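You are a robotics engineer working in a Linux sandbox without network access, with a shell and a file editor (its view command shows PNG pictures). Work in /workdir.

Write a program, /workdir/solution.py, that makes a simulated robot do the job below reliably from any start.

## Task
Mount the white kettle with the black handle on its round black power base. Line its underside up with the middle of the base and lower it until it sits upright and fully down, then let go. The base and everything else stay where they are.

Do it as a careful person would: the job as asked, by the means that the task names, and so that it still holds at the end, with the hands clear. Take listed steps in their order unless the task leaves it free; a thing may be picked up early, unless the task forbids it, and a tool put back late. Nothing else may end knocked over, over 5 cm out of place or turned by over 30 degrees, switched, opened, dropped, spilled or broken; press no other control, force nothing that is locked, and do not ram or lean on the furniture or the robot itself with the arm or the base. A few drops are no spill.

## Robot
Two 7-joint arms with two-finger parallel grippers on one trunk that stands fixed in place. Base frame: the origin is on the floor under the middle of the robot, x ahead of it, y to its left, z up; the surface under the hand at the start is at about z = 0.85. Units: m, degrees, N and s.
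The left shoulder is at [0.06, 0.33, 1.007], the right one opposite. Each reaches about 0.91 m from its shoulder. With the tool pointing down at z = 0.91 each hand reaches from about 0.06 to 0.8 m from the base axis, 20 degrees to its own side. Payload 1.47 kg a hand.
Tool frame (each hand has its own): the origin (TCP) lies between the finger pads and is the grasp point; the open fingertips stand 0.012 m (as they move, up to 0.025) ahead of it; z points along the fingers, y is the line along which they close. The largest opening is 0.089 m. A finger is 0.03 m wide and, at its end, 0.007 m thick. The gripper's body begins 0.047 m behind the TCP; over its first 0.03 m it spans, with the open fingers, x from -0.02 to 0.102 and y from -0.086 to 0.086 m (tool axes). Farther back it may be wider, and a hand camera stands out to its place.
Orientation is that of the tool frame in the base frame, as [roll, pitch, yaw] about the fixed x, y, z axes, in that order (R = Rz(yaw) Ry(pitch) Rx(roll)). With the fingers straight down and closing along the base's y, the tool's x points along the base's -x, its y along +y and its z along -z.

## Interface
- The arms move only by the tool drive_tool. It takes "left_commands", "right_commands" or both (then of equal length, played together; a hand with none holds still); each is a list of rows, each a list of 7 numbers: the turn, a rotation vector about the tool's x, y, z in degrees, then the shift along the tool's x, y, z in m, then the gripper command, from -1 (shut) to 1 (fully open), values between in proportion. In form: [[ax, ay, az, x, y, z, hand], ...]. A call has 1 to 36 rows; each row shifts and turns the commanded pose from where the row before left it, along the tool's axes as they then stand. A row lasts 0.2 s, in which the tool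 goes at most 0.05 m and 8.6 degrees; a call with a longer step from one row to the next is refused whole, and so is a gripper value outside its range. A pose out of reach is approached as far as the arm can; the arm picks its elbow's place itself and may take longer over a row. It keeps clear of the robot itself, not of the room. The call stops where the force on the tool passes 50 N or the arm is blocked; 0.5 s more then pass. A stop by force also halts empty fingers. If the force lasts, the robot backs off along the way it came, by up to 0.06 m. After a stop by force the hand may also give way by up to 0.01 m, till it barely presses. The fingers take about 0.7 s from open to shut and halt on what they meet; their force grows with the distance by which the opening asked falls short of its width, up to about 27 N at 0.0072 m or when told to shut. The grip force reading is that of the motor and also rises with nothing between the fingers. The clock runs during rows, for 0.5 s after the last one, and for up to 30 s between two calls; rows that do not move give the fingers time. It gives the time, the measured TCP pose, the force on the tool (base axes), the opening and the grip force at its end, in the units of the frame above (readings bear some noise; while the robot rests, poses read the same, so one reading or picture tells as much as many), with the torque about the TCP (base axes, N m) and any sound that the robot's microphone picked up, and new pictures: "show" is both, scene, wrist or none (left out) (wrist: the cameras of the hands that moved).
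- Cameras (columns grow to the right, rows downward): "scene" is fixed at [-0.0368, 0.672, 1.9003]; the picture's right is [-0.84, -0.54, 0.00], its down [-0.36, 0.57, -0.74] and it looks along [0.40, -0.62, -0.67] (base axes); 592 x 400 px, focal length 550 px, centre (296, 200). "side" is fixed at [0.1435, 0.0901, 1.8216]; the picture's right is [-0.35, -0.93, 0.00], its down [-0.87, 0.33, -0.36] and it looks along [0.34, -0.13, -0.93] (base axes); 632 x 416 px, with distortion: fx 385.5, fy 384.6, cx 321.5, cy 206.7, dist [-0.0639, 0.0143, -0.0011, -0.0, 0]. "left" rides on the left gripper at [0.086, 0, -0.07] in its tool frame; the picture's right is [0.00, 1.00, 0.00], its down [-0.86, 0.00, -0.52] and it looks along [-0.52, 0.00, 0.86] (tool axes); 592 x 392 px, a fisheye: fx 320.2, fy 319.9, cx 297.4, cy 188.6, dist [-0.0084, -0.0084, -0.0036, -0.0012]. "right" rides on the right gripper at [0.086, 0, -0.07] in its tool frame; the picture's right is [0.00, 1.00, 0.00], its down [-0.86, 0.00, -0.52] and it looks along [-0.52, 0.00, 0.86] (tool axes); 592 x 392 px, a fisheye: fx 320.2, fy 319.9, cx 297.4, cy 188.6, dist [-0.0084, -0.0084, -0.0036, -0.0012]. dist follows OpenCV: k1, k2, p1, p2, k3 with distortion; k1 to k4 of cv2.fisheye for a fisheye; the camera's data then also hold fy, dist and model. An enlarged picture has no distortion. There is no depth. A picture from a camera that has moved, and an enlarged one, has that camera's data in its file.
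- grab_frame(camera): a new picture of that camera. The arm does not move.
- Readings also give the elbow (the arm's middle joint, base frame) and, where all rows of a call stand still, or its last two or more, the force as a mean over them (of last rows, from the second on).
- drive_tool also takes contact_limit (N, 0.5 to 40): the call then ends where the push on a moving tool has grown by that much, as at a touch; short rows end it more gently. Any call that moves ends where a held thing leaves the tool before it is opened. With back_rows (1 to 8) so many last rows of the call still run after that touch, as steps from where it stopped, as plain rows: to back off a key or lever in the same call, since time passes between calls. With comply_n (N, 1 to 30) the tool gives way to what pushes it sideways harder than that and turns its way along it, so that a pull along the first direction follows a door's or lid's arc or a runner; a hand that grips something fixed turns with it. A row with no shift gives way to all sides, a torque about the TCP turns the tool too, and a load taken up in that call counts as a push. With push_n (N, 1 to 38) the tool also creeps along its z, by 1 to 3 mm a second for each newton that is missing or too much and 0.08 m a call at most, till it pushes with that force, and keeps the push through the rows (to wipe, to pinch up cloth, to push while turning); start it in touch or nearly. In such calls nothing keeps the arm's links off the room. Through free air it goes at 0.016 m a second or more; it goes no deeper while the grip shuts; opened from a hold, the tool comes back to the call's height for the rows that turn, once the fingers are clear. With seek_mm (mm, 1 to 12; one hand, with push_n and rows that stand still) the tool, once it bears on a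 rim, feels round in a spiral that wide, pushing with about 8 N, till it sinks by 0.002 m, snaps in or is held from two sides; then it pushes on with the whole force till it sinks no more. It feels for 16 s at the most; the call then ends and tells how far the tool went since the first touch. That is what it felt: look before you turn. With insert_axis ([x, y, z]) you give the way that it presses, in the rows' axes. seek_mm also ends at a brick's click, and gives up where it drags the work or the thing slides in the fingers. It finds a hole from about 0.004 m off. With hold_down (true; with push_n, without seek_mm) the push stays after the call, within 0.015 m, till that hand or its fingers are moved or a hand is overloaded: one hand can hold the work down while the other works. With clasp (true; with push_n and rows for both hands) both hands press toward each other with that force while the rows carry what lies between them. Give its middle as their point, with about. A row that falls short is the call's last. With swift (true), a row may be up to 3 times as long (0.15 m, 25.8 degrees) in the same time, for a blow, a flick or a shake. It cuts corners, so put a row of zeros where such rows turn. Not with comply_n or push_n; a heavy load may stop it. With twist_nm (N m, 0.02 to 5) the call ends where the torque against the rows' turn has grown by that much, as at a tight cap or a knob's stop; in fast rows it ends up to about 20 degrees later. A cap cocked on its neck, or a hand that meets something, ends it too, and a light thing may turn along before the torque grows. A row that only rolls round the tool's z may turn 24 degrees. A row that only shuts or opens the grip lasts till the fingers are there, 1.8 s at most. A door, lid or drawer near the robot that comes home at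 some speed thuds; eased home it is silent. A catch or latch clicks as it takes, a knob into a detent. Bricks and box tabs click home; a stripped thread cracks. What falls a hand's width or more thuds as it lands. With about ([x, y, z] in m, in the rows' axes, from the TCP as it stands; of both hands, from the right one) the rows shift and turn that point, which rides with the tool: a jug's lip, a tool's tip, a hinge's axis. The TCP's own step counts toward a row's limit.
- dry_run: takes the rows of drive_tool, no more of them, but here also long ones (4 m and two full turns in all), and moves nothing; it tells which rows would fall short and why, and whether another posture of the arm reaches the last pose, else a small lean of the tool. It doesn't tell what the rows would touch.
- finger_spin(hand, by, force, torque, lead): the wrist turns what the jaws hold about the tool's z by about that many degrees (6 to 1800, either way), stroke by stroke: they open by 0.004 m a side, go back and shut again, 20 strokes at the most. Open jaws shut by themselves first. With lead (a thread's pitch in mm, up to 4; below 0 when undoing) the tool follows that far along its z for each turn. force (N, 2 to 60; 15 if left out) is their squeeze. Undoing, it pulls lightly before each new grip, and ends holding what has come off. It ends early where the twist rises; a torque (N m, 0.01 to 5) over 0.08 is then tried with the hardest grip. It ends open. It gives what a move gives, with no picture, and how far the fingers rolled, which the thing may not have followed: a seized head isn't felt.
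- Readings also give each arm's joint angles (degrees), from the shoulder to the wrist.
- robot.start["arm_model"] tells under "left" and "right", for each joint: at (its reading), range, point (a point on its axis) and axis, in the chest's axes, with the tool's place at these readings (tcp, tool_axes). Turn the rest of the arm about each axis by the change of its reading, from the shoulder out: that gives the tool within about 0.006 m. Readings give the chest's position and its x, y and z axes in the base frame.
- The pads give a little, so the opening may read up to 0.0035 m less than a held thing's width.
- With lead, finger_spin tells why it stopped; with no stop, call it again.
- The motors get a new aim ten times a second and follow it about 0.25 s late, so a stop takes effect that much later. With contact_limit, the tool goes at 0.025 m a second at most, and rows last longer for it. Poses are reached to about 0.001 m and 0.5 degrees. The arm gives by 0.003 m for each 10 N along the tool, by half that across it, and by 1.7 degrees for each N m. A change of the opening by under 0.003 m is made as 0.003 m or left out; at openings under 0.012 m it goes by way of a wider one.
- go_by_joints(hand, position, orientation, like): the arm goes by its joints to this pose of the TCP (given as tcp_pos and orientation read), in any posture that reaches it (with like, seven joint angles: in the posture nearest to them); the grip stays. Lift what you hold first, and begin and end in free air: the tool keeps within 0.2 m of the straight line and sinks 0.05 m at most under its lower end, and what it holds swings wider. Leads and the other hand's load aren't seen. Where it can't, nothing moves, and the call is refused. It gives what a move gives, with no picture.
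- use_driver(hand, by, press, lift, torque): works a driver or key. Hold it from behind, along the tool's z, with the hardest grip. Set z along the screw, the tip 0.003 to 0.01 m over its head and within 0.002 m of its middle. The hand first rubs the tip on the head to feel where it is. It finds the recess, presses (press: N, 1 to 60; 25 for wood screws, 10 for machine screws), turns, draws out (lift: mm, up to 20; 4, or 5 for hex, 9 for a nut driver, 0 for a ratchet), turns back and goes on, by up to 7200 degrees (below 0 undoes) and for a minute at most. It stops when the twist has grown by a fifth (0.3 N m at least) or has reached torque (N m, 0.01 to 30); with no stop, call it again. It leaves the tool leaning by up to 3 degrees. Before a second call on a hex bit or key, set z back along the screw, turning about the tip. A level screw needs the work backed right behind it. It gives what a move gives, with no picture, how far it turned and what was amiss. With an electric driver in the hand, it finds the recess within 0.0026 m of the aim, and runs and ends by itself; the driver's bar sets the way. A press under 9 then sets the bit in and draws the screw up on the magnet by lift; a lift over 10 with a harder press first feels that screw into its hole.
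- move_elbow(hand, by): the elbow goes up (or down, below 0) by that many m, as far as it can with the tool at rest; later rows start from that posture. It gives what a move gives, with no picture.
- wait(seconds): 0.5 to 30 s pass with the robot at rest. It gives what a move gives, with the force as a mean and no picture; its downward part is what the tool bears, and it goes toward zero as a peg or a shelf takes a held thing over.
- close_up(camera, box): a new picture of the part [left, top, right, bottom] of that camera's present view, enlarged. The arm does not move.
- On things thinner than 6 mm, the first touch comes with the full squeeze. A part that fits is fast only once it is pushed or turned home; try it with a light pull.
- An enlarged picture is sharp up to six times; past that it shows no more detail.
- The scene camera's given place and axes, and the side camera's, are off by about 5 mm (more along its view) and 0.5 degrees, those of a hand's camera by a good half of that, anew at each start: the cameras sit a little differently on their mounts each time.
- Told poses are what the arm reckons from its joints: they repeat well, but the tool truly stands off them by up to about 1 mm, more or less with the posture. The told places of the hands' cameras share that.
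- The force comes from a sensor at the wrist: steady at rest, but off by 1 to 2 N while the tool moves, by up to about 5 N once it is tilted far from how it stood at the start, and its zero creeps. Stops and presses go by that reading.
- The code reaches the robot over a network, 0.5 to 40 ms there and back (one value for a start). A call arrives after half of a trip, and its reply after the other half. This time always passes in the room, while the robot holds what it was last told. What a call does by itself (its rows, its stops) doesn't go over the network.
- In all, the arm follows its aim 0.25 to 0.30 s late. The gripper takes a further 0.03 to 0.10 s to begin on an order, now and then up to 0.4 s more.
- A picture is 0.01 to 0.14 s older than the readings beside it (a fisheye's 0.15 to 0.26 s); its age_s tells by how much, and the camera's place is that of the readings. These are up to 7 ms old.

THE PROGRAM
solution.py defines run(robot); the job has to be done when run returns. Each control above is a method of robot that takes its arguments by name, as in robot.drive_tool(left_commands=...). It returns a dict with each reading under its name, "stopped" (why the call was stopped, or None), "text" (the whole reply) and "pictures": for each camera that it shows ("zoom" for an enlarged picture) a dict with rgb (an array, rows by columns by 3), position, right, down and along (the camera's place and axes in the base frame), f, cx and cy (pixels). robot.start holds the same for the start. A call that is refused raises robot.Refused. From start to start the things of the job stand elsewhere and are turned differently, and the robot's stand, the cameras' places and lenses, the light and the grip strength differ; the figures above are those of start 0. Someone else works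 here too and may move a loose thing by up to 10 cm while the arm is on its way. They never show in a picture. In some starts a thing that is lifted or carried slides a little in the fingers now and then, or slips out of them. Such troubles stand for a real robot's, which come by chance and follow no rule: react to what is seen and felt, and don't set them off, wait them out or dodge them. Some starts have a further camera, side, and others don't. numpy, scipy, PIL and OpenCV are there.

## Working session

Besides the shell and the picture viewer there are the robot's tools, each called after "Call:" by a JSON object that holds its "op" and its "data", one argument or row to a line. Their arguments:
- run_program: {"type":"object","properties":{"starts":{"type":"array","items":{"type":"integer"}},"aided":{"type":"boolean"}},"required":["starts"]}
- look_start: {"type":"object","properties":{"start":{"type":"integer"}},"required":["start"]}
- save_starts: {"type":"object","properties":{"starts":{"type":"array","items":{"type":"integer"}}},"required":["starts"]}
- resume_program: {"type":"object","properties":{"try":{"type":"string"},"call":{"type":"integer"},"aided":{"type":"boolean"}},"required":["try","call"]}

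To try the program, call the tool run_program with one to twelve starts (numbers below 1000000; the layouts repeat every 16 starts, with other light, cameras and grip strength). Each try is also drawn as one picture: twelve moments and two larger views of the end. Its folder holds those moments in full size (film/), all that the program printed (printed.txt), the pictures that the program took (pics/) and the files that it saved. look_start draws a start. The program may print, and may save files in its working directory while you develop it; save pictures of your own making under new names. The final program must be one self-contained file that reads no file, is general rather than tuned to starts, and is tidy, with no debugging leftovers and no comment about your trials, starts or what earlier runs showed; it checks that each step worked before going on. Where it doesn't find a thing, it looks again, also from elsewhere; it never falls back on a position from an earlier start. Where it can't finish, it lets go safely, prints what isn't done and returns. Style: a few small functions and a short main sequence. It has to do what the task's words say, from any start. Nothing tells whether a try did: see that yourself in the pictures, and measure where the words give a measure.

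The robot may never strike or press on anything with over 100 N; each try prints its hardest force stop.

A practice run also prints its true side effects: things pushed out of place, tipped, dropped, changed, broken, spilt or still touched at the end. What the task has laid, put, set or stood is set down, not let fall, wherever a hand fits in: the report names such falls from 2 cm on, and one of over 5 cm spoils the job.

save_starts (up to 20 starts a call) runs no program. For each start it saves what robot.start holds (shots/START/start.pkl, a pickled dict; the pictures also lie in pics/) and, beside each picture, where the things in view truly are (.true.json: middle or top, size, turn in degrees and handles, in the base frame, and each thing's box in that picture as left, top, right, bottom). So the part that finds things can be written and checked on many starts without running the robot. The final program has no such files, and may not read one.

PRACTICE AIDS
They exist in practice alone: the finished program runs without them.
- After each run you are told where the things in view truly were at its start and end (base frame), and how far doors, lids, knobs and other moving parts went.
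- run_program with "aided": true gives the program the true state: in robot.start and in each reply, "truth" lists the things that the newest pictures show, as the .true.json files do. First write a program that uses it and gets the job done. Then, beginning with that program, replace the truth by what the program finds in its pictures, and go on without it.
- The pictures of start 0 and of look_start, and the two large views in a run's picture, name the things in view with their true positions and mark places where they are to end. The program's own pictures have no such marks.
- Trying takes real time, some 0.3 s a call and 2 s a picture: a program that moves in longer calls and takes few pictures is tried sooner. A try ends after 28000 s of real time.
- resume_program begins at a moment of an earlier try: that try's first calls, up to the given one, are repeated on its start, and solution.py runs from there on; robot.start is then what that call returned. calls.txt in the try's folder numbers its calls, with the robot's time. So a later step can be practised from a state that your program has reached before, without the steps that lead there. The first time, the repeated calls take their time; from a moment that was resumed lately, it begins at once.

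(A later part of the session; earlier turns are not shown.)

Call:
{"op": "run_program", "data": {
  "starts": [128,129,130,131,132,133,134,135,136,137,138,139],
  "aided": false
}}

```text
start 128: the program ran to its end; ended at 145 s after 87 calls; force stops 0; side effects: none; picture: runs/034_start128/film.png
truly, at the start (base frame, m): kettle middle [0.343, -0.019, 0.948], turned 58.0 degrees; kettle base top [0.808, 0.049, 0.867], turned -166.0 degrees; kettle lid middle [0.327, -0.043, 1.049], turned to -0.0 degrees (shut 0.0, open 82.0); measuring jug middle [0.548, -0.215, 0.922], turned -90.0 degrees; kettle switch middle [0.437, -0.05, 0.872], turned to -0.0 degrees (shut 0.0, open 14.0); rice bowl middle [0.565, 0.265, 0.884], turned -90.0 degrees; saucer middle [0.615, 0.117, 0.86], turned -90.0 degrees; electric pot heat dial middle [0.643, -0.38, 0.902], turned to 210.0 degrees (shut 210.0, open 0.0)
truly, at the end (base frame, m): kettle middle [0.788, 0.078, 0.964], turned 119.0 degrees; kettle base top [0.808, 0.049, 0.867], turned -166.0 degrees
truly, parts that move: kettle lid turns from 0 (shut) to 82 (open) degrees: -0 at the start, -0 to -0 on the way, -0 at the end; kettle switch turns from 0 (shut) to 14 (open) degrees: -0 at the start, -0 to -0 on the way, 0 at the end; electric pot heat dial turns from 210 (shut) to 0 (open) degrees: 210 at the start, 210 to 210 on the way, 210 at the end; kitchen scale tare button slides from 0 (shut) to 2 (open) mm: -0 at the start, -0 to -0 on the way, -0 at the end
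The kettle sits on its base.

start 129: the program ran to its end; ended at 156 s after 94 calls; force stops 0; side effects: none; picture: runs/034_start129/film.png
truly, at the start (base frame, m): kettle middle [0.3, 0.052, 0.948], turned -94.0 degrees; kettle base top [0.74, 0.028, 0.867], turned -90.0 degrees; kettle lid middle [0.302, 0.079, 1.049], turned to -0.0 degrees (shut 0.0, open 82.0); measuring jug middle [0.548, -0.165, 0.922], turned -90.0 degrees; kettle switch middle [0.202, 0.034, 0.872], turned to -0.0 degrees (shut 0.0, open 14.0); rice bowl middle [0.565, 0.315, 0.884], turned -90.0 degrees; saucer middle [0.615, 0.167, 0.86], turned -90.0 degrees; electric pot heat dial middle [0.643, -0.33, 0.902], turned to 210.0 degrees (shut 210.0, open 0.0); kitchen scale tare button middle [0.725, 0.221, 0.869], slid to -0.0 (shut 0.0, open 0.002)
truly, at the end (base frame, m): kettle middle [0.707, 0.025, 0.964], turned -173.0 degrees
truly, parts that move: kettle lid turns from 0 (shut) to 82 (open) degrees: -0 at the start, -0 to -0 on the way, -0 at the end; kettle switch turns from 0 (shut) to 14 (open) degrees: -0 at the start, -0 to -0 on the way, 0 at the end; electric pot heat dial turns from 210 (shut) to 0 (open) degrees: 210 at the start, 210 to 210 on the way, 210 at the end; kitchen scale tare button slides from 0 (shut) to 2 (open) mm: -0 at the start, -0 to -0 on the way, -0 at the end
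The kettle sits on its base.

start 130: the program ran to its end; ended at 133 s after 81 calls; force stops 0; side effects: none; picture: runs/034_start130/film.png
truly, at the start (base frame, m): kettle middle [0.42, 0.104, 0.948], turned -88.0 degrees; kettle base top [0.74, 0.028, 0.867], turned -90.0 degrees; kettle lid middle [0.42, 0.132, 1.049], turned to -0.0 degrees (shut 0.0, open 82.0); kettle switch middle [0.325, 0.076, 0.872], turned to -0.0 degrees (shut 0.0, open 14.0); measuring jug middle [0.548, -0.165, 0.922], turned -90.0 degrees; rice bowl middle [0.565, 0.315, 0.884], turned -90.0 degrees; saucer middle [0.615, 0.167, 0.86], turned -90.0 degrees; electric pot heat dial middle [0.643, -0.33, 0.902], turned to 210.0 degrees (shut 210.0, open 0.0); kitchen scale tare button middle [0.725, 0.221, 0.869], slid to -0.0 (shut 0.0, open 0.002)
truly, at the end (base frame, m): kettle middle [0.71, 0.026, 0.964], turned -174.0 degrees
truly, parts that move: kettle lid turns from 0 (shut) to 82 (open) degrees: -0 at the start, -0 to -0 on the way, -0 at the end; kettle switch turns from 0 (shut) to 14 (open) degrees: -0 at the start, -0 to -0 on the way, 0 at the end; electric pot heat dial turns from 210 (shut) to 0 (open) degrees: 210 at the start, 210 to 210 on the way, 210 at the end; kitchen scale tare button slides from 0 (shut) to 2 (open) mm: -0 at the start, -0 to -0 on the way, -0 at the end
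The kettle sits on its base.

start 131: the program ran to its end; ended at 164 s after 101 calls; force stops 0; side effects: none; picture: runs/034_start131/film.png
truly, at the start (base frame, m): kettle middle [0.324, -0.01, 0.948], turned -101.0 degrees; kettle base top [0.815, -0.024, 0.869], turned -126.0 degrees; kettle lid middle [0.33, 0.017, 1.049], turned to -0.0 degrees (shut 0.0, open 82.0); measuring jug middle [0.548, -0.215, 0.922], turned -90.0 degrees; kettle switch middle [0.225, -0.015, 0.872], turned to -0.0 degrees (shut 0.0, open 14.0); rice bowl middle [0.565, 0.265, 0.884], turned -90.0 degrees; saucer middle [0.615, 0.117, 0.86], turned -90.0 degrees; electric pot heat dial middle [0.643, -0.38, 0.902], turned to 210.0 degrees (shut 210.0, open 0.0)
truly, at the end (base frame, m): kettle middle [0.785, -0.028, 0.964], turned -166.0 degrees; kettle base top [0.816, -0.025, 0.867], turned -126.0 degrees
truly, parts that move: kettle lid turns from 0 (shut) to 82 (open) degrees: -0 at the start, -0 to -0 on the way, -0 at the end; kettle switch turns from 0 (shut) to 14 (open) degrees: -0 at the start, -0 to -0 on the way, 0 at the end; electric pot heat dial turns from 210 (shut) to 0 (open) degrees: 210 at the start, 210 to 210 on the way, 210 at the end; kitchen scale tare button slides from 0 (shut) to 2 (open) mm: -0 at the start, -0 to -0 on the way, -0 at the end
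The kettle sits on its base.

start 132: the program ran to its end; ended at 200 s after 142 calls; force stops 0; side effects: none; picture: runs/034_start132/film.png
truly, at the start (base frame, m): kettle middle [0.325, 0.141, 0.948], turned -171.0 degrees; kettle base top [0.833, 0.059, 0.867], turned 48.0 degrees; kettle lid middle [0.353, 0.145, 1.049], turned to -0.0 degrees (shut 0.0, open 82.0); kettle switch middle [0.286, 0.233, 0.872], turned to -0.0 degrees (shut 0.0, open 14.0); rice bowl middle [0.565, 0.365, 0.884], turned -90.0 degrees; measuring jug middle [0.548, -0.115, 0.922], turned -90.0 degrees; saucer middle [0.615, 0.217, 0.86], turned -90.0 degrees; kitchen scale tare button middle [0.725, 0.271, 0.869], slid to -0.0 (shut 0.0, open 0.002); electric pot heat dial middle [0.643, -0.28, 0.902], turned to 210.0 degrees (shut 210.0, open 0.0)
truly, at the end (base frame, m): kettle middle [0.806, 0.075, 0.964], turned 147.0 degrees; kettle base top [0.832, 0.063, 0.867], turned 47.0 degrees
truly, parts that move: kettle lid turns from 0 (shut) to 82 (open) degrees: -0 at the start, -0 to -0 on the way, -0 at the end; kettle switch turns from 0 (shut) to 14 (open) degrees: -0 at the start, -0 to -0 on the way, 0 at the end; kitchen scale tare button slides from 0 (shut) to 2 (open) mm: -0 at the start, -0 to -0 on the way, -0 at the end; electric pot heat dial turns from 210 (shut) to 0 (open) degrees: 210 at the start, 210 to 210 on the way, 210 at the end
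The kettle sits on its base.

start 133: the program ran to its end; ended at 148 s after 87 calls; force stops 0; side effects: none; picture: runs/034_start133/film.png
truly, at the start (base frame, m): kettle middle [0.335, 0.144, 0.948], turned 7.0 degrees; kettle base top [0.74, 0.078, 0.867], turned -90.0 degrees; kettle lid middle [0.307, 0.141, 1.049], turned to -0.0 degrees (shut 0.0, open 82.0); measuring jug middle [0.548, -0.115, 0.922], turned -90.0 degrees; kettle switch middle [0.371, 0.051, 0.872], turned to -0.0 degrees (shut 0.0, open 14.0); rice bowl middle [0.565, 0.365, 0.884], turned -90.0 degrees; saucer middle [0.615, 0.217, 0.86], turned -90.0 degrees; electric pot heat dial middle [0.643, -0.28, 0.902], turned to 210.0 degrees (shut 210.0, open 0.0); kitchen scale tare button middle [0.725, 0.271, 0.869], slid to -0.0 (shut 0.0, open 0.002); electric pot lid middle [0.773, -0.28, 1.065], turned -90.0 degrees; teaspoon middle [0.535, 0.605, 0.857], turned -68.0 degrees
truly, at the end (base frame, m): kettle middle [0.743, 0.047, 0.964], turned -85.0 degrees; kettle base top [0.74, 0.078, 0.867], turned -90.0 degrees
truly, parts that move: kettle lid turns from 0 (shut) to 82 (open) degrees: -0 at the start, -0 to -0 on the way, -0 at the end; kettle switch turns from 0 (shut) to 14 (open) degrees: -0 at the start, -0 to -0 on the way, 0 at the end; electric pot heat dial turns from 210 (shut) to 0 (open) degrees: 210 at the start, 210 to 210 on the way, 210 at the end; kitchen scale tare button slides from 0 (shut) to 2 (open) mm: -0 at the start, -0 to -0 on the way, -0 at the end
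The kettle sits on its base.

start 134: the program ran to its end; ended at 148 s after 88 calls; force stops 0; side effects: none; picture: runs/034_start134/film.png
truly, at the start (base frame, m): kettle middle [0.317, 0.101, 0.948], turned 83.0 degrees; kettle base top [0.692, -0.036, 0.867], turned -19.0 degrees; kettle lid middle [0.313, 0.073, 1.049], turned to -0.0 degrees (shut 0.0, open 82.0); kettle switch middle [0.416, 0.113, 0.872], turned to -0.0 degrees (shut 0.0, open 14.0); measuring jug middle [0.498, -0.165, 0.922], turned -90.0 degrees; rice bowl middle [0.515, 0.315, 0.884], turned -90.0 degrees; saucer middle [0.565, 0.167, 0.86], turned -90.0 degrees; electric pot heat dial middle [0.593, -0.33, 0.902], turned to 210.0 degrees (shut 210.0, open 0.0); electric pot lid middle [0.723, -0.33, 1.065], turned -90.0 degrees; kitchen scale tare button middle [0.675, 0.221, 0.869], slid to -0.0 (shut 0.0, open 0.002)
truly, at the end (base frame, m): kettle middle [0.676, -0.009, 0.964], turned 117.0 degrees; kettle base top [0.692, -0.036, 0.867], turned -19.0 degrees; electric pot lid middle [0.723, -0.33, 1.065], turned -90.0 degrees
truly, parts that move: kettle lid turns from 0 (shut) to 82 (open) degrees: -0 at the start, -0 to -0 on the way, -0 at the end; kettle switch turns from 0 (shut) to 14 (open) degrees: -0 at the start, -0 to -0 on the way, 0 at the end; electric pot heat dial turns from 210 (shut) to 0 (open) degrees: 210 at the start, 210 to 210 on the way, 210 at the end; kitchen scale tare button slides from 0 (shut) to 2 (open) mm: -0 at the start, -0 to -0 on the way, -0 at the end
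The kettle sits on its base.

start 135: the simulator could not run this start; take another

start 136: the program ran to its end; ended at 212 s after 124 calls; force stops 0; side effects: none; picture: runs/034_start136/film.png
truly, at the start (base frame, m): kettle middle [0.268, 0.08, 0.948], turned 5.0 degrees; kettle base top [0.773, 0.048, 0.867], turned -109.0 degrees; kettle lid middle [0.24, 0.078, 1.049], turned to -0.0 degrees (shut 0.0, open 82.0); measuring jug middle [0.498, -0.115, 0.922], turned -90.0 degrees; kettle switch middle [0.301, -0.014, 0.872], turned to -0.0 degrees (shut 0.0, open 14.0); electric pot heat dial middle [0.593, -0.28, 0.902], turned to 210.0 degrees (shut 210.0, open 0.0); saucer middle [0.565, 0.217, 0.86], turned -90.0 degrees; rice bowl middle [0.515, 0.365, 0.884], turned -90.0 degrees; electric pot lid middle [0.723, -0.28, 1.065], turned -90.0 degrees; electric pot middle [0.723, -0.28, 0.945], turned -90.0 degrees; kitchen scale tare button middle [0.675, 0.271, 0.869], slid to -0.0 (shut 0.0, open 0.002)
truly, at the end (base frame, m): kettle middle [0.76, 0.075, 0.964], turned 118.0 degrees; kettle base top [0.773, 0.048, 0.867], turned -109.0 degrees
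truly, parts that move: kettle lid turns from 0 (shut) to 82 (open) degrees: -0 at the start, -0 to -0 on the way, -0 at the end; kettle switch turns from 0 (shut) to 14 (open) degrees: -0 at the start, -0 to -0 on the way, 0 at the end; electric pot heat dial turns from 210 (shut) to 0 (open) degrees: 210 at the start, 210 to 210 on the way, 210 at the end; kitchen scale tare button slides from 0 (shut) to 2 (open) mm: -0 at the start, -0 to -0 on the way, -0 at the end
Attempt 1: the kettle has been moved.
The kettle sits on its base.

start 137: the program ran to its end; ended at 190 s after 110 calls; force stops 0; side effects: none; picture: runs/034_start137/film.png
truly, at the start (base frame, m): kettle middle [0.338, 0.158, 0.948], turned 77.0 degrees; kettle base top [0.846, 0.139, 0.867], turned 179.0 degrees; kettle lid middle [0.331, 0.13, 1.049], turned to -0.0 degrees (shut 0.0, open 82.0); electric pot heat dial middle [0.643, -0.28, 0.902], turned to 210.0 degrees (shut 210.0, open 0.0); kettle switch middle [0.437, 0.16, 0.872], turned to -0.0 degrees (shut 0.0, open 14.0); measuring jug middle [0.548, -0.115, 0.922], turned -90.0 degrees; electric pot lid middle [0.773, -0.28, 1.065], turned -90.0 degrees; rice bowl middle [0.565, 0.365, 0.884], turned -90.0 degrees; electric pot middle [0.773, -0.28, 0.945], turned -90.0 degrees; saucer middle [0.615, 0.217, 0.86], turned -90.0 degrees
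truly, at the end (base frame, m): kettle middle [0.833, 0.165, 0.964], turned 117.0 degrees; kettle base top [0.848, 0.143, 0.867], turned -175.0 degrees
truly, parts that move: kettle lid turns from 0 (shut) to 82 (open) degrees: -0 at the start, -0 to -0 on the way, -0 at the end; electric pot heat dial turns from 210 (shut) to 0 (open) degrees: 210 at the start, 210 to 210 on the way, 210 at the end; kettle switch turns from 0 (shut) to 14 (open) degrees: -0 at the start, -0 to -0 on the way, 0 at the end; kitchen scale tare button slides from 0 (shut) to 2 (open) mm: -0 at the start, -0 to -0 on the way, -0 at the end
Attempt 1: the kettle has been moved.
The kettle sits on its base.

start 138: the program ran to its end; ended at 144 s after 87 calls; force stops 0; side effects: none; picture: runs/034_start138/film.png
truly, at the start (base frame, m): kettle middle [0.323, 0.092, 0.948], turned 60.0 degrees; kettle base top [0.82, 0.011, 0.868], turned -151.0 degrees; kettle lid middle [0.308, 0.068, 1.049], turned to -0.0 degrees (shut 0.0, open 82.0); measuring jug middle [0.548, -0.215, 0.922], turned -90.0 degrees; kettle switch middle [0.418, 0.065, 0.872], turned to -0.0 degrees (shut 0.0, open 14.0); rice bowl middle [0.565, 0.265, 0.884], turned -90.0 degrees; saucer middle [0.615, 0.117, 0.86], turned -90.0 degrees; electric pot heat dial middle [0.643, -0.38, 0.902], turned to 210.0 degrees (shut 210.0, open 0.0)
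truly, at the end (base frame, m): kettle middle [0.807, 0.036, 0.964], turned 119.0 degrees; kettle base top [0.82, 0.011, 0.867], turned -151.0 degrees
truly, parts that move: kettle lid turns from 0 (shut) to 82 (open) degrees: -0 at the start, -0 to -0 on the way, -0 at the end; kettle switch turns from 0 (shut) to 14 (open) degrees: -0 at the start, -0 to -0 on the way, 0 at the end; electric pot heat dial turns from 210 (shut) to 0 (open) degrees: 210 at the start, 210 to 210 on the way, 210 at the end; kitchen scale tare button slides from 0 (shut) to 2 (open) mm: -0 at the start, -0 to -0 on the way, -0 at the end
The kettle sits on its base.

start 139: the program ran to its end; ended at 183 s after 134 calls; force stops 0; side effects: none; picture: runs/034_start139/film.png
truly, at the start (base frame, m): kettle middle [0.408, 0.135, 0.948], turned -54.0 degrees; kettle base top [0.9, 0.081, 0.867], turned -164.0 degrees; kettle lid middle [0.392, 0.158, 1.049], turned to -0.0 degrees (shut 0.0, open 82.0); kettle switch middle [0.344, 0.058, 0.872], turned to -0.0 degrees (shut 0.0, open 14.0); electric pot heat dial middle [0.693, -0.28, 0.902], turned to 210.0 degrees (shut 210.0, open 0.0); measuring jug middle [0.598, -0.115, 0.922], turned -90.0 degrees; rice bowl middle [0.615, 0.365, 0.884], turned -90.0 degrees; saucer middle [0.665, 0.217, 0.86], turned -90.0 degrees; electric pot lid middle [0.823, -0.28, 1.065], turned -90.0 degrees; electric pot middle [0.823, -0.28, 0.945], turned -90.0 degrees; teaspoon middle [0.585, 0.605, 0.857], turned -68.0 degrees
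truly, at the end (base frame, m): kettle middle [0.888, 0.054, 0.965], turned -119.0 degrees
truly, parts that move: kettle lid turns from 0 (shut) to 82 (open) degrees: -0 at the start, -0 to -0 on the way, -0 at the end; kettle switch turns from 0 (shut) to 14 (open) degrees: -0 at the start, -0 to -0 on the way, 0 at the end; electric pot heat dial turns from 210 (shut) to 0 (open) degrees: 210 at the start, 210 to 210 on the way, 210 at the end; kitchen scale tare button slides from 0 (shut) to 2 (open) mm: -0 at the start, -0 to -0 on the way, -0 at the end
The kettle sits on its base.
```

```bash
cd /workdir && cat > dev/off.py <<'E'
import sys, numpy as np
for line in sys.stdin:
    if not line.strip(): continue
    s,x,y,a,bx,by=map(float,line.split())
    ax=np.array([x,y])-0.031*np.array([np.cos(np.radians(a)),np.sin(np.radians(a))])
    d=(ax-[bx,by])*1000
    print(int(s), d.round(1), round(float(np.hypot(*d)),1))
E
python3 dev/off.py <<'E'
128 0.788 0.078 119 0.808 0.049
129 0.707 0.025 -173 0.74 0.028
130 0.71 0.026 -174 0.74 0.028
131 0.785 -0.028 -166 0.816 -0.025
132 0.806 0.075 147 0.832 0.063
133 0.743 0.047 -85 0.74 0.078
134 0.676 -0.009 117 0.692 -0.036
136 0.76 0.075 118 0.773 0.048
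137 0.833 0.165 117 0.848 0.143
138 0.807 0.036 119 0.82 0.011
139 0.888 0.054 -119 0.9 0.081
E
ls runs/034_start139; tail -5 runs/034_start139/calls.txt
```

```text
128 [-5.   1.9] 5.3
129 [-2.2  0.8] 2.4
130 [0.8 1.2] 1.5
131 [-0.9  4.5] 4.6
132 [-0.  -4.9] 4.9
133 [ 0.3 -0.1] 0.3
134 [-1.9 -0.6] 2.0
136 [ 1.6 -0.4] 1.6
137 [-0.9 -5.6] 5.7
138 [ 2.  -2.1] 2.9
139 [3.  0.1] 3.0
calls.txt
film
film.png
pics
printed.txt
solution.py
130 181.1 s grab_frame
131 181.1 s close_up
132 182.6 s wait
133 182.6 s grab_frame
134 182.6 s close_up
```

Call:
{"op": "run_program", "data": {
  "starts": [7],
  "aided": false
}}

```text
start 7: the simulator could not run this start; take another
```

View /workdir/runs/034_start139/film.png

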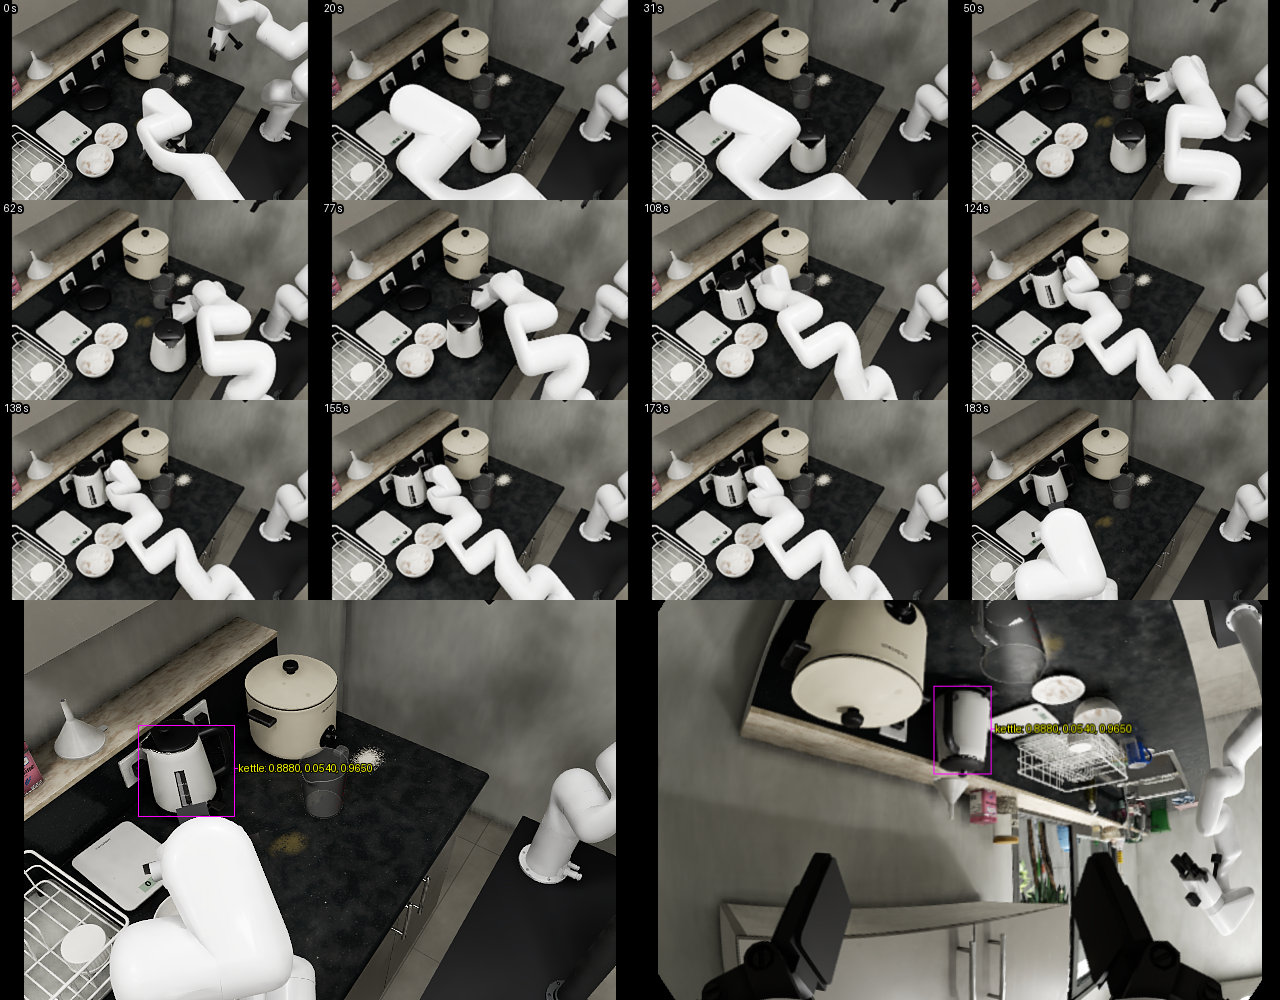

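Call:
{"op": "run_program", "data": {
  "starts": [140,141,142,143,2012,3005,4014,5007,6000,7009,8003,9012],
  "aided": false
}}

```text
start 140: the program ran to its end; ended at 181 s after 133 calls; force stops 0; side effects: none; picture: runs/036_start140/film.png
truly, at the start (base frame, m): kettle middle [0.319, 0.117, 0.948], turned -82.0 degrees; kettle base top [0.81, 0.02, 0.867], turned -154.0 degrees; kettle lid middle [0.316, 0.144, 1.049], turned to -0.0 degrees (shut 0.0, open 82.0); electric pot lid middle [0.723, -0.33, 1.065], turned -90.0 degrees; electric pot heat dial middle [0.593, -0.33, 0.902], turned to 210.0 degrees (shut 210.0, open 0.0); electric pot middle [0.723, -0.33, 0.945], turned -90.0 degrees; measuring jug middle [0.498, -0.165, 0.922], turned -90.0 degrees; rice bowl middle [0.515, 0.315, 0.884], turned -90.0 degrees; saucer middle [0.565, 0.167, 0.86], turned -90.0 degrees; kettle switch middle [0.226, 0.08, 0.872], turned to 0.0 degrees (shut 0.0, open 14.0); kitchen scale tare button middle [0.675, 0.221, 0.869], slid to -0.0 (shut 0.0, open 0.002); teaspoon middle [0.485, 0.555, 0.857], turned -68.0 degrees; ramekin middle [0.648, 0.475, 0.901], turned -90.0 degrees; electric pot plug middle [0.888, -0.13, 0.965], turned -90.0 degrees; electric pot cord middle [0.847, -0.167, 0.872]
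truly, at the end (base frame, m): kettle middle [0.78, 0.008, 0.964], turned -155.0 degrees; kettle base top [0.81, 0.015, 0.867], turned -150.0 degrees; electric pot lid middle [0.723, -0.33, 1.065], turned -90.0 degrees
truly, parts that move: kettle lid turns from 0 (shut) to 82 (open) degrees: -0 at the start, -0 to -0 on the way, -0 at the end; electric pot heat dial turns from 210 (shut) to 0 (open) degrees: 210 at the start, 210 to 210 on the way, 210 at the end; kettle switch turns from 0 (shut) to 14 (open) degrees: 0 at the start, 0 to 0 on the way, 0 at the end; kitchen scale tare button slides from 0 (shut) to 2 (open) mm: -0 at the start, -0 to -0 on the way, -0 at the end
The kettle sits on its base.

start 141: the program ran to its end; ended at 156 s after 94 calls; force stops 0; side effects: none; picture: runs/036_start141/film.png
truly, at the start (base frame, m): kettle middle [0.28, 0.128, 0.948], turned 35.0 degrees; kettle base top [0.69, 0.078, 0.867], turned -90.0 degrees; kettle lid middle [0.257, 0.112, 1.049], turned to -0.0 degrees (shut 0.0, open 82.0); measuring jug middle [0.498, -0.115, 0.922], turned -90.0 degrees; kettle switch middle [0.355, 0.063, 0.872], turned to -0.0 degrees (shut 0.0, open 14.0); rice bowl middle [0.515, 0.365, 0.884], turned -90.0 degrees; electric pot heat dial middle [0.593, -0.28, 0.902], turned to 210.0 degrees (shut 210.0, open 0.0); saucer middle [0.565, 0.217, 0.86], turned -90.0 degrees; electric pot lid middle [0.723, -0.28, 1.065], turned -90.0 degrees
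truly, at the end (base frame, m): kettle middle [0.696, 0.048, 0.964], turned -79.0 degrees; kettle base top [0.69, 0.078, 0.867], turned -90.0 degrees
truly, parts that move: kettle lid turns from 0 (shut) to 82 (open) degrees: -0 at the start, -0 to -0 on the way, -0 at the end; kettle switch turns from 0 (shut) to 14 (open) degrees: -0 at the start, -0 to -0 on the way, 0 at the end; electric pot heat dial turns from 210 (shut) to 0 (open) degrees: 210 at the start, 210 to 210 on the way, 210 at the end; kitchen scale tare button slides from 0 (shut) to 2 (open) mm: -0 at the start, -0 to -0 on the way, -0 at the end
The kettle sits on its base.

start 142: the program ran to its end; ended at 221 s after 160 calls; force stops 0; side effects: none; picture: runs/036_start142/film.png
truly, at the start (base frame, m): kettle middle [0.33, 0.005, 0.948], turned -18.0 degrees; kettle base top [0.859, -0.003, 0.867], turned -158.0 degrees; kettle lid middle [0.303, 0.014, 1.049], turned to -0.0 degrees (shut 0.0, open 82.0); kettle switch middle [0.323, -0.094, 0.872], turned to -0.0 degrees (shut 0.0, open 14.0); measuring jug middle [0.548, -0.165, 0.922], turned -90.0 degrees; rice bowl middle [0.565, 0.315, 0.884], turned -90.0 degrees; saucer middle [0.615, 0.167, 0.86], turned -90.0 degrees; electric pot heat dial middle [0.643, -0.33, 0.902], turned to 210.0 degrees (shut 210.0, open 0.0); kitchen scale tare button middle [0.725, 0.221, 0.869], slid to -0.0 (shut 0.0, open 0.002)
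truly, at the end (base frame, m): kettle middle [0.838, 0.027, 0.965], turned 119.0 degrees; kettle base top [0.86, -0.001, 0.867], turned -155.0 degrees
truly, parts that move: kettle lid turns from 0 (shut) to 82 (open) degrees: -0 at the start, -0 to -0 on the way, -0 at the end; kettle switch turns from 0 (shut) to 14 (open) degrees: -0 at the start, -0 to -0 on the way, 0 at the end; electric pot heat dial turns from 210 (shut) to 0 (open) degrees: 210 at the start, 210 to 210 on the way, 210 at the end; kitchen scale tare button slides from 0 (shut) to 2 (open) mm: -0 at the start, -0 to -0 on the way, -0 at the end
Attempt 1: the kettle has been moved.
The kettle sits on its base.

start 143: the program ran to its end; ended at 147 s after 94 calls; force stops 0; side effects: none; picture: runs/036_start143/film.png
truly, at the start (base frame, m): kettle middle [0.447, 0.084, 0.948], turned 0.0 degrees; kettle base top [0.844, 0.04, 0.867], turned -1.0 degrees; kettle lid middle [0.419, 0.085, 1.049], turned to -0.0 degrees (shut 0.0, open 82.0); kettle switch middle [0.472, -0.012, 0.872], turned to -0.0 degrees (shut 0.0, open 14.0); measuring jug middle [0.598, -0.165, 0.922], turned -90.0 degrees; rice bowl middle [0.615, 0.315, 0.884], turned -90.0 degrees; saucer middle [0.665, 0.167, 0.86], turned -90.0 degrees; teaspoon middle [0.585, 0.555, 0.857], turned -68.0 degrees
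truly, at the end (base frame, m): kettle middle [0.831, 0.068, 0.964], turned 118.0 degrees; kettle base top [0.844, 0.04, 0.867], turned -1.0 degrees
truly, parts that move: kettle lid turns from 0 (shut) to 82 (open) degrees: -0 at the start, -0 to -0 on the way, -0 at the end; kettle switch turns from 0 (shut) to 14 (open) degrees: -0 at the start, -0 to -0 on the way, 0 at the end; kitchen scale tare button slides from 0 (shut) to 2 (open) mm: -0 at the start, -0 to -0 on the way, -0 at the end; electric pot heat dial turns from 210 (shut) to 0 (open) degrees: 210 at the start, 210 to 210 on the way, 210 at the end
The kettle sits on its base.

start 2012: the program ran to its end; ended at 173 s after 133 calls; force stops 0; side effects: none; picture: runs/036_start2012/film.png
truly, at the start (base frame, m): kettle middle [0.319, 0.116, 0.948], turned -83.0 degrees; kettle base top [0.81, 0.02, 0.867], turned -154.0 degrees; kettle lid middle [0.316, 0.144, 1.049], turned to -0.0 degrees (shut 0.0, open 82.0); electric pot heat dial middle [0.593, -0.33, 0.902], turned to 210.0 degrees (shut 210.0, open 0.0); measuring jug middle [0.498, -0.165, 0.922], turned -90.0 degrees; electric pot lid middle [0.723, -0.33, 1.065], turned -90.0 degrees; electric pot middle [0.723, -0.33, 0.945], turned -90.0 degrees; kettle switch middle [0.226, 0.08, 0.872], turned to 0.0 degrees (shut 0.0, open 14.0); rice bowl middle [0.515, 0.315, 0.884], turned -90.0 degrees; saucer middle [0.565, 0.167, 0.86], turned -90.0 degrees
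truly, at the end (base frame, m): kettle middle [0.78, 0.009, 0.964], turned -151.0 degrees; electric pot lid middle [0.723, -0.33, 1.065], turned -90.0 degrees
truly, parts that move: kettle lid turns from 0 (shut) to 82 (open) degrees: -0 at the start, -0 to -0 on the way, -0 at the end; electric pot heat dial turns from 210 (shut) to 0 (open) degrees: 210 at the start, 210 to 210 on the way, 210 at the end; kettle switch turns from 0 (shut) to 14 (open) degrees: 0 at the start, 0 to 0 on the way, 0 at the end; kitchen scale tare button slides from 0 (shut) to 2 (open) mm: -0 at the start, -0 to -0 on the way, -0 at the end
The kettle sits on its base.

start 3005: the program ran to its end; ended at 160 s after 91 calls; force stops 0; side effects: none; picture: runs/036_start3005/film.png
truly, at the start (base frame, m): kettle middle [0.28, 0.128, 0.948], turned 35.0 degrees; kettle base top [0.69, 0.078, 0.867], turned -90.0 degrees; kettle lid middle [0.257, 0.112, 1.049], turned to -0.0 degrees (shut 0.0, open 82.0); measuring jug middle [0.498, -0.115, 0.922], turned -90.0 degrees; rice bowl middle [0.515, 0.365, 0.884], turned -90.0 degrees; kettle switch middle [0.355, 0.063, 0.872], turned to -0.0 degrees (shut 0.0, open 14.0); saucer middle [0.565, 0.217, 0.86], turned -90.0 degrees; kitchen scale tare button middle [0.675, 0.271, 0.869], slid to -0.0 (shut 0.0, open 0.002); electric pot heat dial middle [0.593, -0.28, 0.902], turned to 210.0 degrees (shut 210.0, open 0.0); electric pot lid middle [0.723, -0.28, 1.065], turned -90.0 degrees; kettle base middle [0.69, 0.078, 0.861], turned -90.0 degrees; ramekin middle [0.648, 0.525, 0.901], turned -90.0 degrees; teaspoon middle [0.485, 0.605, 0.857], turned -68.0 degrees; kitchen scale middle [0.765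, 0.32, 0.859], turned -94.0 degrees; electric pot middle [0.723, -0.28, 0.945], turned -90.0 degrees
truly, at the end (base frame, m): kettle middle [0.693, 0.045, 0.964], turned -89.0 degrees; kettle base top [0.69, 0.078, 0.867], turned -90.0 degrees
truly, parts that move: kettle lid turns from 0 (shut) to 82 (open) degrees: -0 at the start, -0 to -0 on the way, -0 at the end; kettle switch turns from 0 (shut) to 14 (open) degrees: -0 at the start, -0 to -0 on the way, 0 at the end; kitchen scale tare button slides from 0 (shut) to 2 (open) mm: -0 at the start, -0 to -0 on the way, -0 at the end; electric pot heat dial turns from 210 (shut) to 0 (open) degrees: 210 at the start, 210 to 210 on the way, 210 at the end
The kettle sits on its base.

start 4014: the program ran to its end; ended at 185 s after 139 calls; force stops 0; side effects: none; picture: runs/036_start4014/film.png
truly, at the start (base frame, m): kettle middle [0.33, 0.005, 0.948], turned -18.0 degrees; kettle base top [0.859, -0.003, 0.867], turned -158.0 degrees; kettle lid middle [0.303, 0.014, 1.049], turned to -0.0 degrees (shut 0.0, open 82.0); kettle switch middle [0.323, -0.094, 0.872], turned to -0.0 degrees (shut 0.0, open 14.0); measuring jug middle [0.548, -0.165, 0.922], turned -90.0 degrees; rice bowl middle [0.565, 0.315, 0.884], turned -90.0 degrees; saucer middle [0.615, 0.167, 0.86], turned -90.0 degrees; electric pot heat dial middle [0.643, -0.33, 0.902], turned to 210.0 degrees (shut 210.0, open 0.0); kitchen scale tare button middle [0.725, 0.221, 0.869], slid to -0.0 (shut 0.0, open 0.002)
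truly, at the end (base frame, m): kettle middle [0.842, 0.021, 0.964], turned 115.0 degrees; kettle base top [0.86, -0.007, 0.867], turned -150.0 degrees
truly, parts that move: kettle lid turns from 0 (shut) to 82 (open) degrees: -0 at the start, -0 to -0 on the way, -0 at the end; kettle switch turns from 0 (shut) to 14 (open) degrees: -0 at the start, -0 to -0 on the way, 0 at the end; electric pot heat dial turns from 210 (shut) to 0 (open) degrees: 210 at the start, 210 to 210 on the way, 210 at the end; kitchen scale tare button slides from 0 (shut) to 2 (open) mm: -0 at the start, -0 to -0 on the way, -0 at the end
The kettle sits on its base.

start 5007: the program ran to its end; ended at 141 s after 87 calls; force stops 0; side effects: none; picture: runs/036_start5007/film.png
truly, at the start (base frame, m): kettle middle [0.447, 0.084, 0.948], turned 0.0 degrees; kettle base top [0.844, 0.04, 0.867], turned -1.0 degrees; kettle lid middle [0.419, 0.084, 1.049], turned to -0.0 degrees (shut 0.0, open 82.0); kettle switch middle [0.472, -0.013, 0.872], turned to -0.0 degrees (shut 0.0, open 14.0); measuring jug middle [0.598, -0.165, 0.922], turned -90.0 degrees; rice bowl middle [0.615, 0.315, 0.884], turned -90.0 degrees; saucer middle [0.665, 0.167, 0.86], turned -90.0 degrees; electric pot heat dial middle [0.693, -0.33, 0.902], turned to 210.0 degrees (shut 210.0, open 0.0)
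truly, at the end (base frame, m): kettle middle [0.833, 0.068, 0.964], turned 117.0 degrees; kettle base top [0.844, 0.04, 0.867], turned -1.0 degrees
truly, parts that move: kettle lid turns from 0 (shut) to 82 (open) degrees: -0 at the start, -0 to -0 on the way, -0 at the end; kettle switch turns from 0 (shut) to 14 (open) degrees: -0 at the start, -0 to -0 on the way, -0 at the end; electric pot heat dial turns from 210 (shut) to 0 (open) degrees: 210 at the start, 210 to 210 on the way, 210 at the end; kitchen scale tare button slides from 0 (shut) to 2 (open) mm: -0 at the start, -0 to -0 on the way, -0 at the end
The kettle sits on its base.

start 6000: the program ran to its end; ended at 144 s after 87 calls; force stops 0; side effects: none; picture: runs/036_start6000/film.png
truly, at the start (base frame, m): kettle middle [0.343, -0.019, 0.948], turned 58.0 degrees; kettle base top [0.808, 0.049, 0.867], turned -166.0 degrees; kettle lid middle [0.327, -0.043, 1.049], turned to -0.0 degrees (shut 0.0, open 82.0); measuring jug middle [0.548, -0.215, 0.922], turned -90.0 degrees; kettle switch middle [0.437, -0.05, 0.872], turned to -0.0 degrees (shut 0.0, open 14.0); rice bowl middle [0.565, 0.265, 0.884], turned -90.0 degrees; saucer middle [0.615, 0.117, 0.86], turned -90.0 degrees; electric pot heat dial middle [0.643, -0.38, 0.902], turned to 210.0 degrees (shut 210.0, open 0.0); kitchen scale tare button middle [0.725, 0.175, 0.869], slid to -0.0 (shut 0.0, open 0.002)
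truly, at the end (base frame, m): kettle middle [0.792, 0.07, 0.964], turned 126.0 degrees; kettle base top [0.808, 0.049, 0.867], turned -166.0 degrees
truly, parts that move: kettle lid turns from 0 (shut) to 82 (open) degrees: -0 at the start, -0 to -0 on the way, -0 at the end; kettle switch turns from 0 (shut) to 14 (open) degrees: -0 at the start, -0 to -0 on the way, 0 at the end; electric pot heat dial turns from 210 (shut) to 0 (open) degrees: 210 at the start, 210 to 210 on the way, 210 at the end; kitchen scale tare button slides from 0 (shut) to 2 (open) mm: -0 at the start, -0 to -0 on the way, -0 at the end
The kettle sits on its base.

start 7009: the program ran to its end; ended at 147 s after 86 calls; force stops 0; side effects: none; picture: runs/036_start7009/film.png
truly, at the start (base frame, m): kettle middle [0.3, 0.052, 0.948], turned -94.0 degrees; kettle base top [0.74, 0.028, 0.867], turned -90.0 degrees; kettle lid middle [0.302, 0.08, 1.049], turned to -0.0 degrees (shut 0.0, open 82.0); measuring jug middle [0.548, -0.165, 0.922], turned -90.0 degrees; kettle switch middle [0.202, 0.034, 0.872], turned to -0.0 degrees (shut 0.0, open 14.0); rice bowl middle [0.565, 0.315, 0.884], turned -90.0 degrees; saucer middle [0.615, 0.167, 0.86], turned -90.0 degrees; electric pot heat dial middle [0.643, -0.33, 0.902], turned to 210.0 degrees (shut 210.0, open 0.0)
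truly, at the end (base frame, m): kettle middle [0.711, 0.036, 0.964], turned 164.0 degrees; kettle base top [0.74, 0.028, 0.867], turned -90.0 degrees
truly, parts that move: kettle lid turns from 0 (shut) to 82 (open) degrees: -0 at the start, -0 to -0 on the way, -0 at the end; kettle switch turns from 0 (shut) to 14 (open) degrees: -0 at the start, -0 to -0 on the way, 0 at the end; electric pot heat dial turns from 210 (shut) to 0 (open) degrees: 210 at the start, 210 to 210 on the way, 210 at the end; kitchen scale tare button slides from 0 (shut) to 2 (open) mm: -0 at the start, -0 to -0 on the way, -0 at the end
The kettle sits on its base.

start 8003: the program ran to its end; ended at 352 s after 207 calls; force stops 0; side effects: none; picture: runs/036_start8003/film.png
truly, at the start (base frame, m): kettle middle [0.324, -0.01, 0.948], turned -101.0 degrees; kettle base top [0.815, -0.024, 0.869], turned -126.0 degrees; kettle lid middle [0.33, 0.017, 1.049], turned to -0.0 degrees (shut 0.0, open 82.0); rice bowl middle [0.565, 0.265, 0.884], turned -90.0 degrees; measuring jug middle [0.548, -0.215, 0.922], turned -90.0 degrees; saucer middle [0.615, 0.117, 0.86], turned -90.0 degrees; kettle switch middle [0.225, -0.015, 0.872], turned to -0.0 degrees (shut 0.0, open 14.0); kitchen scale tare button middle [0.725, 0.171, 0.869], slid to -0.0 (shut 0.0, open 0.002); teaspoon middle [0.535, 0.505, 0.857], turned -68.0 degrees; ramekin middle [0.698, 0.425, 0.901], turned -90.0 degrees; electric pot heat dial middle [0.643, -0.38, 0.902], turned to 210.0 degrees (shut 210.0, open 0.0)
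truly, at the end (base frame, m): kettle middle [0.787, -0.017, 0.964], turned 163.0 degrees; kettle base top [0.815, -0.024, 0.867], turned -126.0 degrees
truly, parts that move: kettle lid turns from 0 (shut) to 82 (open) degrees: -0 at the start, -0 to -0 on the way, -0 at the end; kettle switch turns from 0 (shut) to 14 (open) degrees: -0 at the start, -0 to -0 on the way, 0 at the end; kitchen scale tare button slides from 0 (shut) to 2 (open) mm: -0 at the start, -0 to -0 on the way, -0 at the end; electric pot heat dial turns from 210 (shut) to 0 (open) degrees: 210 at the start, 210 to 210 on the way, 210 at the end
Attempt 1: the kettle has been moved.
Attempt 2: the handle slipped in the fingers.
Attempt 3: the handle slipped in the fingers.
The kettle sits on its base.

start 9012: the program ran to its end; ended at 224 s after 154 calls; force stops 0; side effects: none; picture: runs/036_start9012/film.png
truly, at the start (base frame, m): kettle middle [0.325, 0.141, 0.948], turned -171.0 degrees; kettle base top [0.833, 0.059, 0.867], turned 48.0 degrees; kettle lid middle [0.353, 0.145, 1.049], turned to -0.0 degrees (shut 0.0, open 82.0); measuring jug middle [0.548, -0.115, 0.922], turned -90.0 degrees; kettle switch middle [0.286, 0.233, 0.872], turned to -0.0 degrees (shut 0.0, open 14.0); rice bowl middle [0.565, 0.365, 0.884], turned -90.0 degrees; saucer middle [0.615, 0.217, 0.86], turned -90.0 degrees; electric pot heat dial middle [0.643, -0.28, 0.902], turned to 210.0 degrees (shut 210.0, open 0.0); kitchen scale tare button middle [0.725, 0.271, 0.869], slid to -0.0 (shut 0.0, open 0.002); teaspoon middle [0.535, 0.605, 0.857], turned -68.0 degrees; electric pot lid middle [0.773, -0.28, 1.065], turned -90.0 degrees
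truly, at the end (base frame, m): kettle middle [0.804, 0.076, 0.964], turned 156.0 degrees; kettle base top [0.828, 0.067, 0.867], turned 45.0 degrees
truly, parts that move: kettle lid turns from 0 (shut) to 82 (open) degrees: -0 at the start, -0 to -0 on the way, -0 at the end; kettle switch turns from 0 (shut) to 14 (open) degrees: -0 at the start, -0 to -0 on the way, 0 at the end; electric pot heat dial turns from 210 (shut) to 0 (open) degrees: 210 at the start, 210 to 210 on the way, 210 at the end; kitchen scale tare button slides from 0 (shut) to 2 (open) mm: -0 at the start, -0 to -0 on the way, -0 at the end
Attempt 1: the kettle has been moved.
The kettle sits on its base.
```

```bash
cd /workdir && sed -n 1,60p runs/034_start136/calls.txt | cut -c1-160; echo; sed -n 1,50p runs/034_start137/calls.txt | cut -c1-160
```

```text
1 1.2 s drive_tool
2 3.2 s go_by_joints
3 4.8 s drive_tool
4 6.3 s go_by_joints
5 7.4 s wait
6 7.4 s grab_frame
7 8.4 s wait
8 8.5 s grab_frame
9 14.5 s go_by_joints
10 20.6 s go_by_joints
11 21.7 s wait
12 21.7 s grab_frame
13 22.8 s wait
14 22.8 s grab_frame
15 23.1 s close_up
16 23.1 s close_up
17 25.3 s close_up
18 25.6 s close_up
19 38.8 s go_by_joints
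20 41.0 s drive_tool
21 42.0 s wait
22 42.0 s grab_frame
23 46.4 s drive_tool
24 47.4 s wait
25 47.4 s grab_frame
26 49.5 s drive_tool
27 55.5 s go_by_joints
28 57.6 s go_by_joints
29 58.6 s wait
30 58.6 s grab_frame
31 59.7 s wait
32 59.7 s grab_frame
33 66.4 s go_by_joints
34 68.0 s go_by_joints
35 69.0 s wait
36 69.0 s grab_frame
37 70.0 s wait
38 70.1 s grab_frame
39 70.4 s close_up
40 70.4 s close_up
41 72.9 s close_up
42 73.2 s close_up
43 86.7 s go_by_joints
44 88.5 s drive_tool
45 89.5 s wait
46 89.5 s grab_frame
47 94.1 s drive_tool
48 95.1 s wait
49 95.2 s grab_frame
50 99.5 s drive_tool
51 100.5 s wait
52 100.5 s grab_frame
53 104.2 s drive_tool
54 106.4 s drive_tool
55 108.3 s drive_tool
56 109.3 s wait
57 109.3 s grab_frame
58 109.4 s close_up
59 113.0 s drive_tool
60 113.7 s drive_tool

1 1.2 s drive_tool
2 2.4 s go_by_joints
3 4.1 s drive_tool
4 6.0 s go_by_joints
5 7.0 s wait
6 7.0 s grab_frame
7 8.0 s wait
8 8.0 s grab_frame
9 13.9 s go_by_joints
10 19.9 s go_by_joints
11 20.9 s wait
12 20.9 s grab_frame
13 21.9 s wait
14 21.9 s grab_frame
15 22.1 s close_up
16 22.2 s close_up
17 24.4 s close_up
18 24.7 s close_up
19 37.5 s go_by_joints
20 39.6 s drive_tool
21 40.6 s wait
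22 40.7 s grab_frame
23 45.0 s drive_tool
24 46.0 s wait
25 46.0 s grab_frame
26 48.2 s drive_tool
27 54.7 s go_by_joints
28 56.7 s go_by_joints
29 57.7 s wait
30 57.8 s grab_frame
31 58.8 s wait
32 58.8 s grab_frame
33 65.2 s go_by_joints
34 66.7 s go_by_joints
35 67.7 s wait
36 67.7 s grab_frame
37 68.8 s wait
38 68.8 s grab_frame
39 69.0 s close_up
40 69.0 s close_up
41 71.5 s close_up
42 71.7 s close_up
43 82.9 s go_by_joints
44 84.7 s drive_tool
45 85.7 s wait
46 85.7 s grab_frame
47 90.1 s drive_tool
48 91.1 s wait
49 91.1 s grab_frame
50 95.3 s drive_tool
```

```bash
cd /workdir && python3 dev/off.py <<'E'
140 0.78 0.008 -155 0.81 0.015
141 0.696 0.048 -79 0.69 0.078
142 0.838 0.027 119 0.86 -0.001
143 0.831 0.068 118 0.844 0.04
2012 0.78 0.009 -151 0.81 0.02
3005 0.693 0.045 -89 0.69 0.078
4014 0.842 0.021 115 0.86 -0.007
5007 0.833 0.068 117 0.844 0.04
6000 0.792 0.07 126 0.808 0.049
7009 0.711 0.036 164 0.74 0.028
8003 0.787 -0.017 163 0.815 -0.024
9012 0.804 0.076 156 0.828 0.067
E
cat dev/lg.py | head -30; ls runs/036_start8003/pics | head -5
```

```text
140 [-1.9  6.1] 6.4
141 [0.1 0.4] 0.4
142 [-7.   0.9] 7.0
143 [1.6 0.6] 1.7
2012 [-2.9  4. ] 5.0
3005 [ 2.5 -2. ] 3.2
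4014 [-4.9 -0.1] 4.9
5007 [3.1 0.4] 3.1
6000 [ 2.2 -4.1] 4.6
7009 [ 0.8 -0.5] 1.0
8003 [ 1.6 -2.1] 2.6
9012 [ 4.3 -3.6] 5.6
import pickle,sys,numpy as np
sys.path.append('.')
exec(open('dev/p_head.py').read())
np.set_printoptions(suppress=True,linewidth=220,precision=1)
L=pickle.load(open(f'runs/{sys.argv[1]}/log.pkl','rb')); hand=sys.argv[2]; a,b=map(int,sys.argv[3:5])
for i,l in enumerate(L):
    if not a<=i<b or hand+'_tcp_pos' not in l or l['name'] in('close_up',): continue
    if l['name']=='drive_tool' and hand+'_commands' not in l['args']: continue
    if l['name']=='wait': continue
    T=frame(l[hand+'_tcp_pos'],Rotation.from_euler('xyz',l[hand+'_orientation'],degrees=True).as_rotvec())
    G=np.linalg.inv(l['K'])@T
    print(i,l['name'][:5],[n for n in l['by'] if n not in('drive','follow','run','new','f','move','mount')][-1:],round(l['time'],1),'tcp',(T[:3,3]*1000).round(1),'F',np.array(l[hand+'_force']),'T',np.array(l[hand+'_wrist_torque'])*10,'w',round(l[hand+'_gripper_width']*1000,1),
      ('| inK %s y %s'%((G[:3,3]*1000).round(),(G[:3,1]*57.3).round())) if l['fresh'] else '',(l['stopped'] or '')[:int(sys.argv[5]) if len(sys.argv)>5 else 30])
000_left.json
000_left.png
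000_right.json
000_right.png
000_scene.json
```

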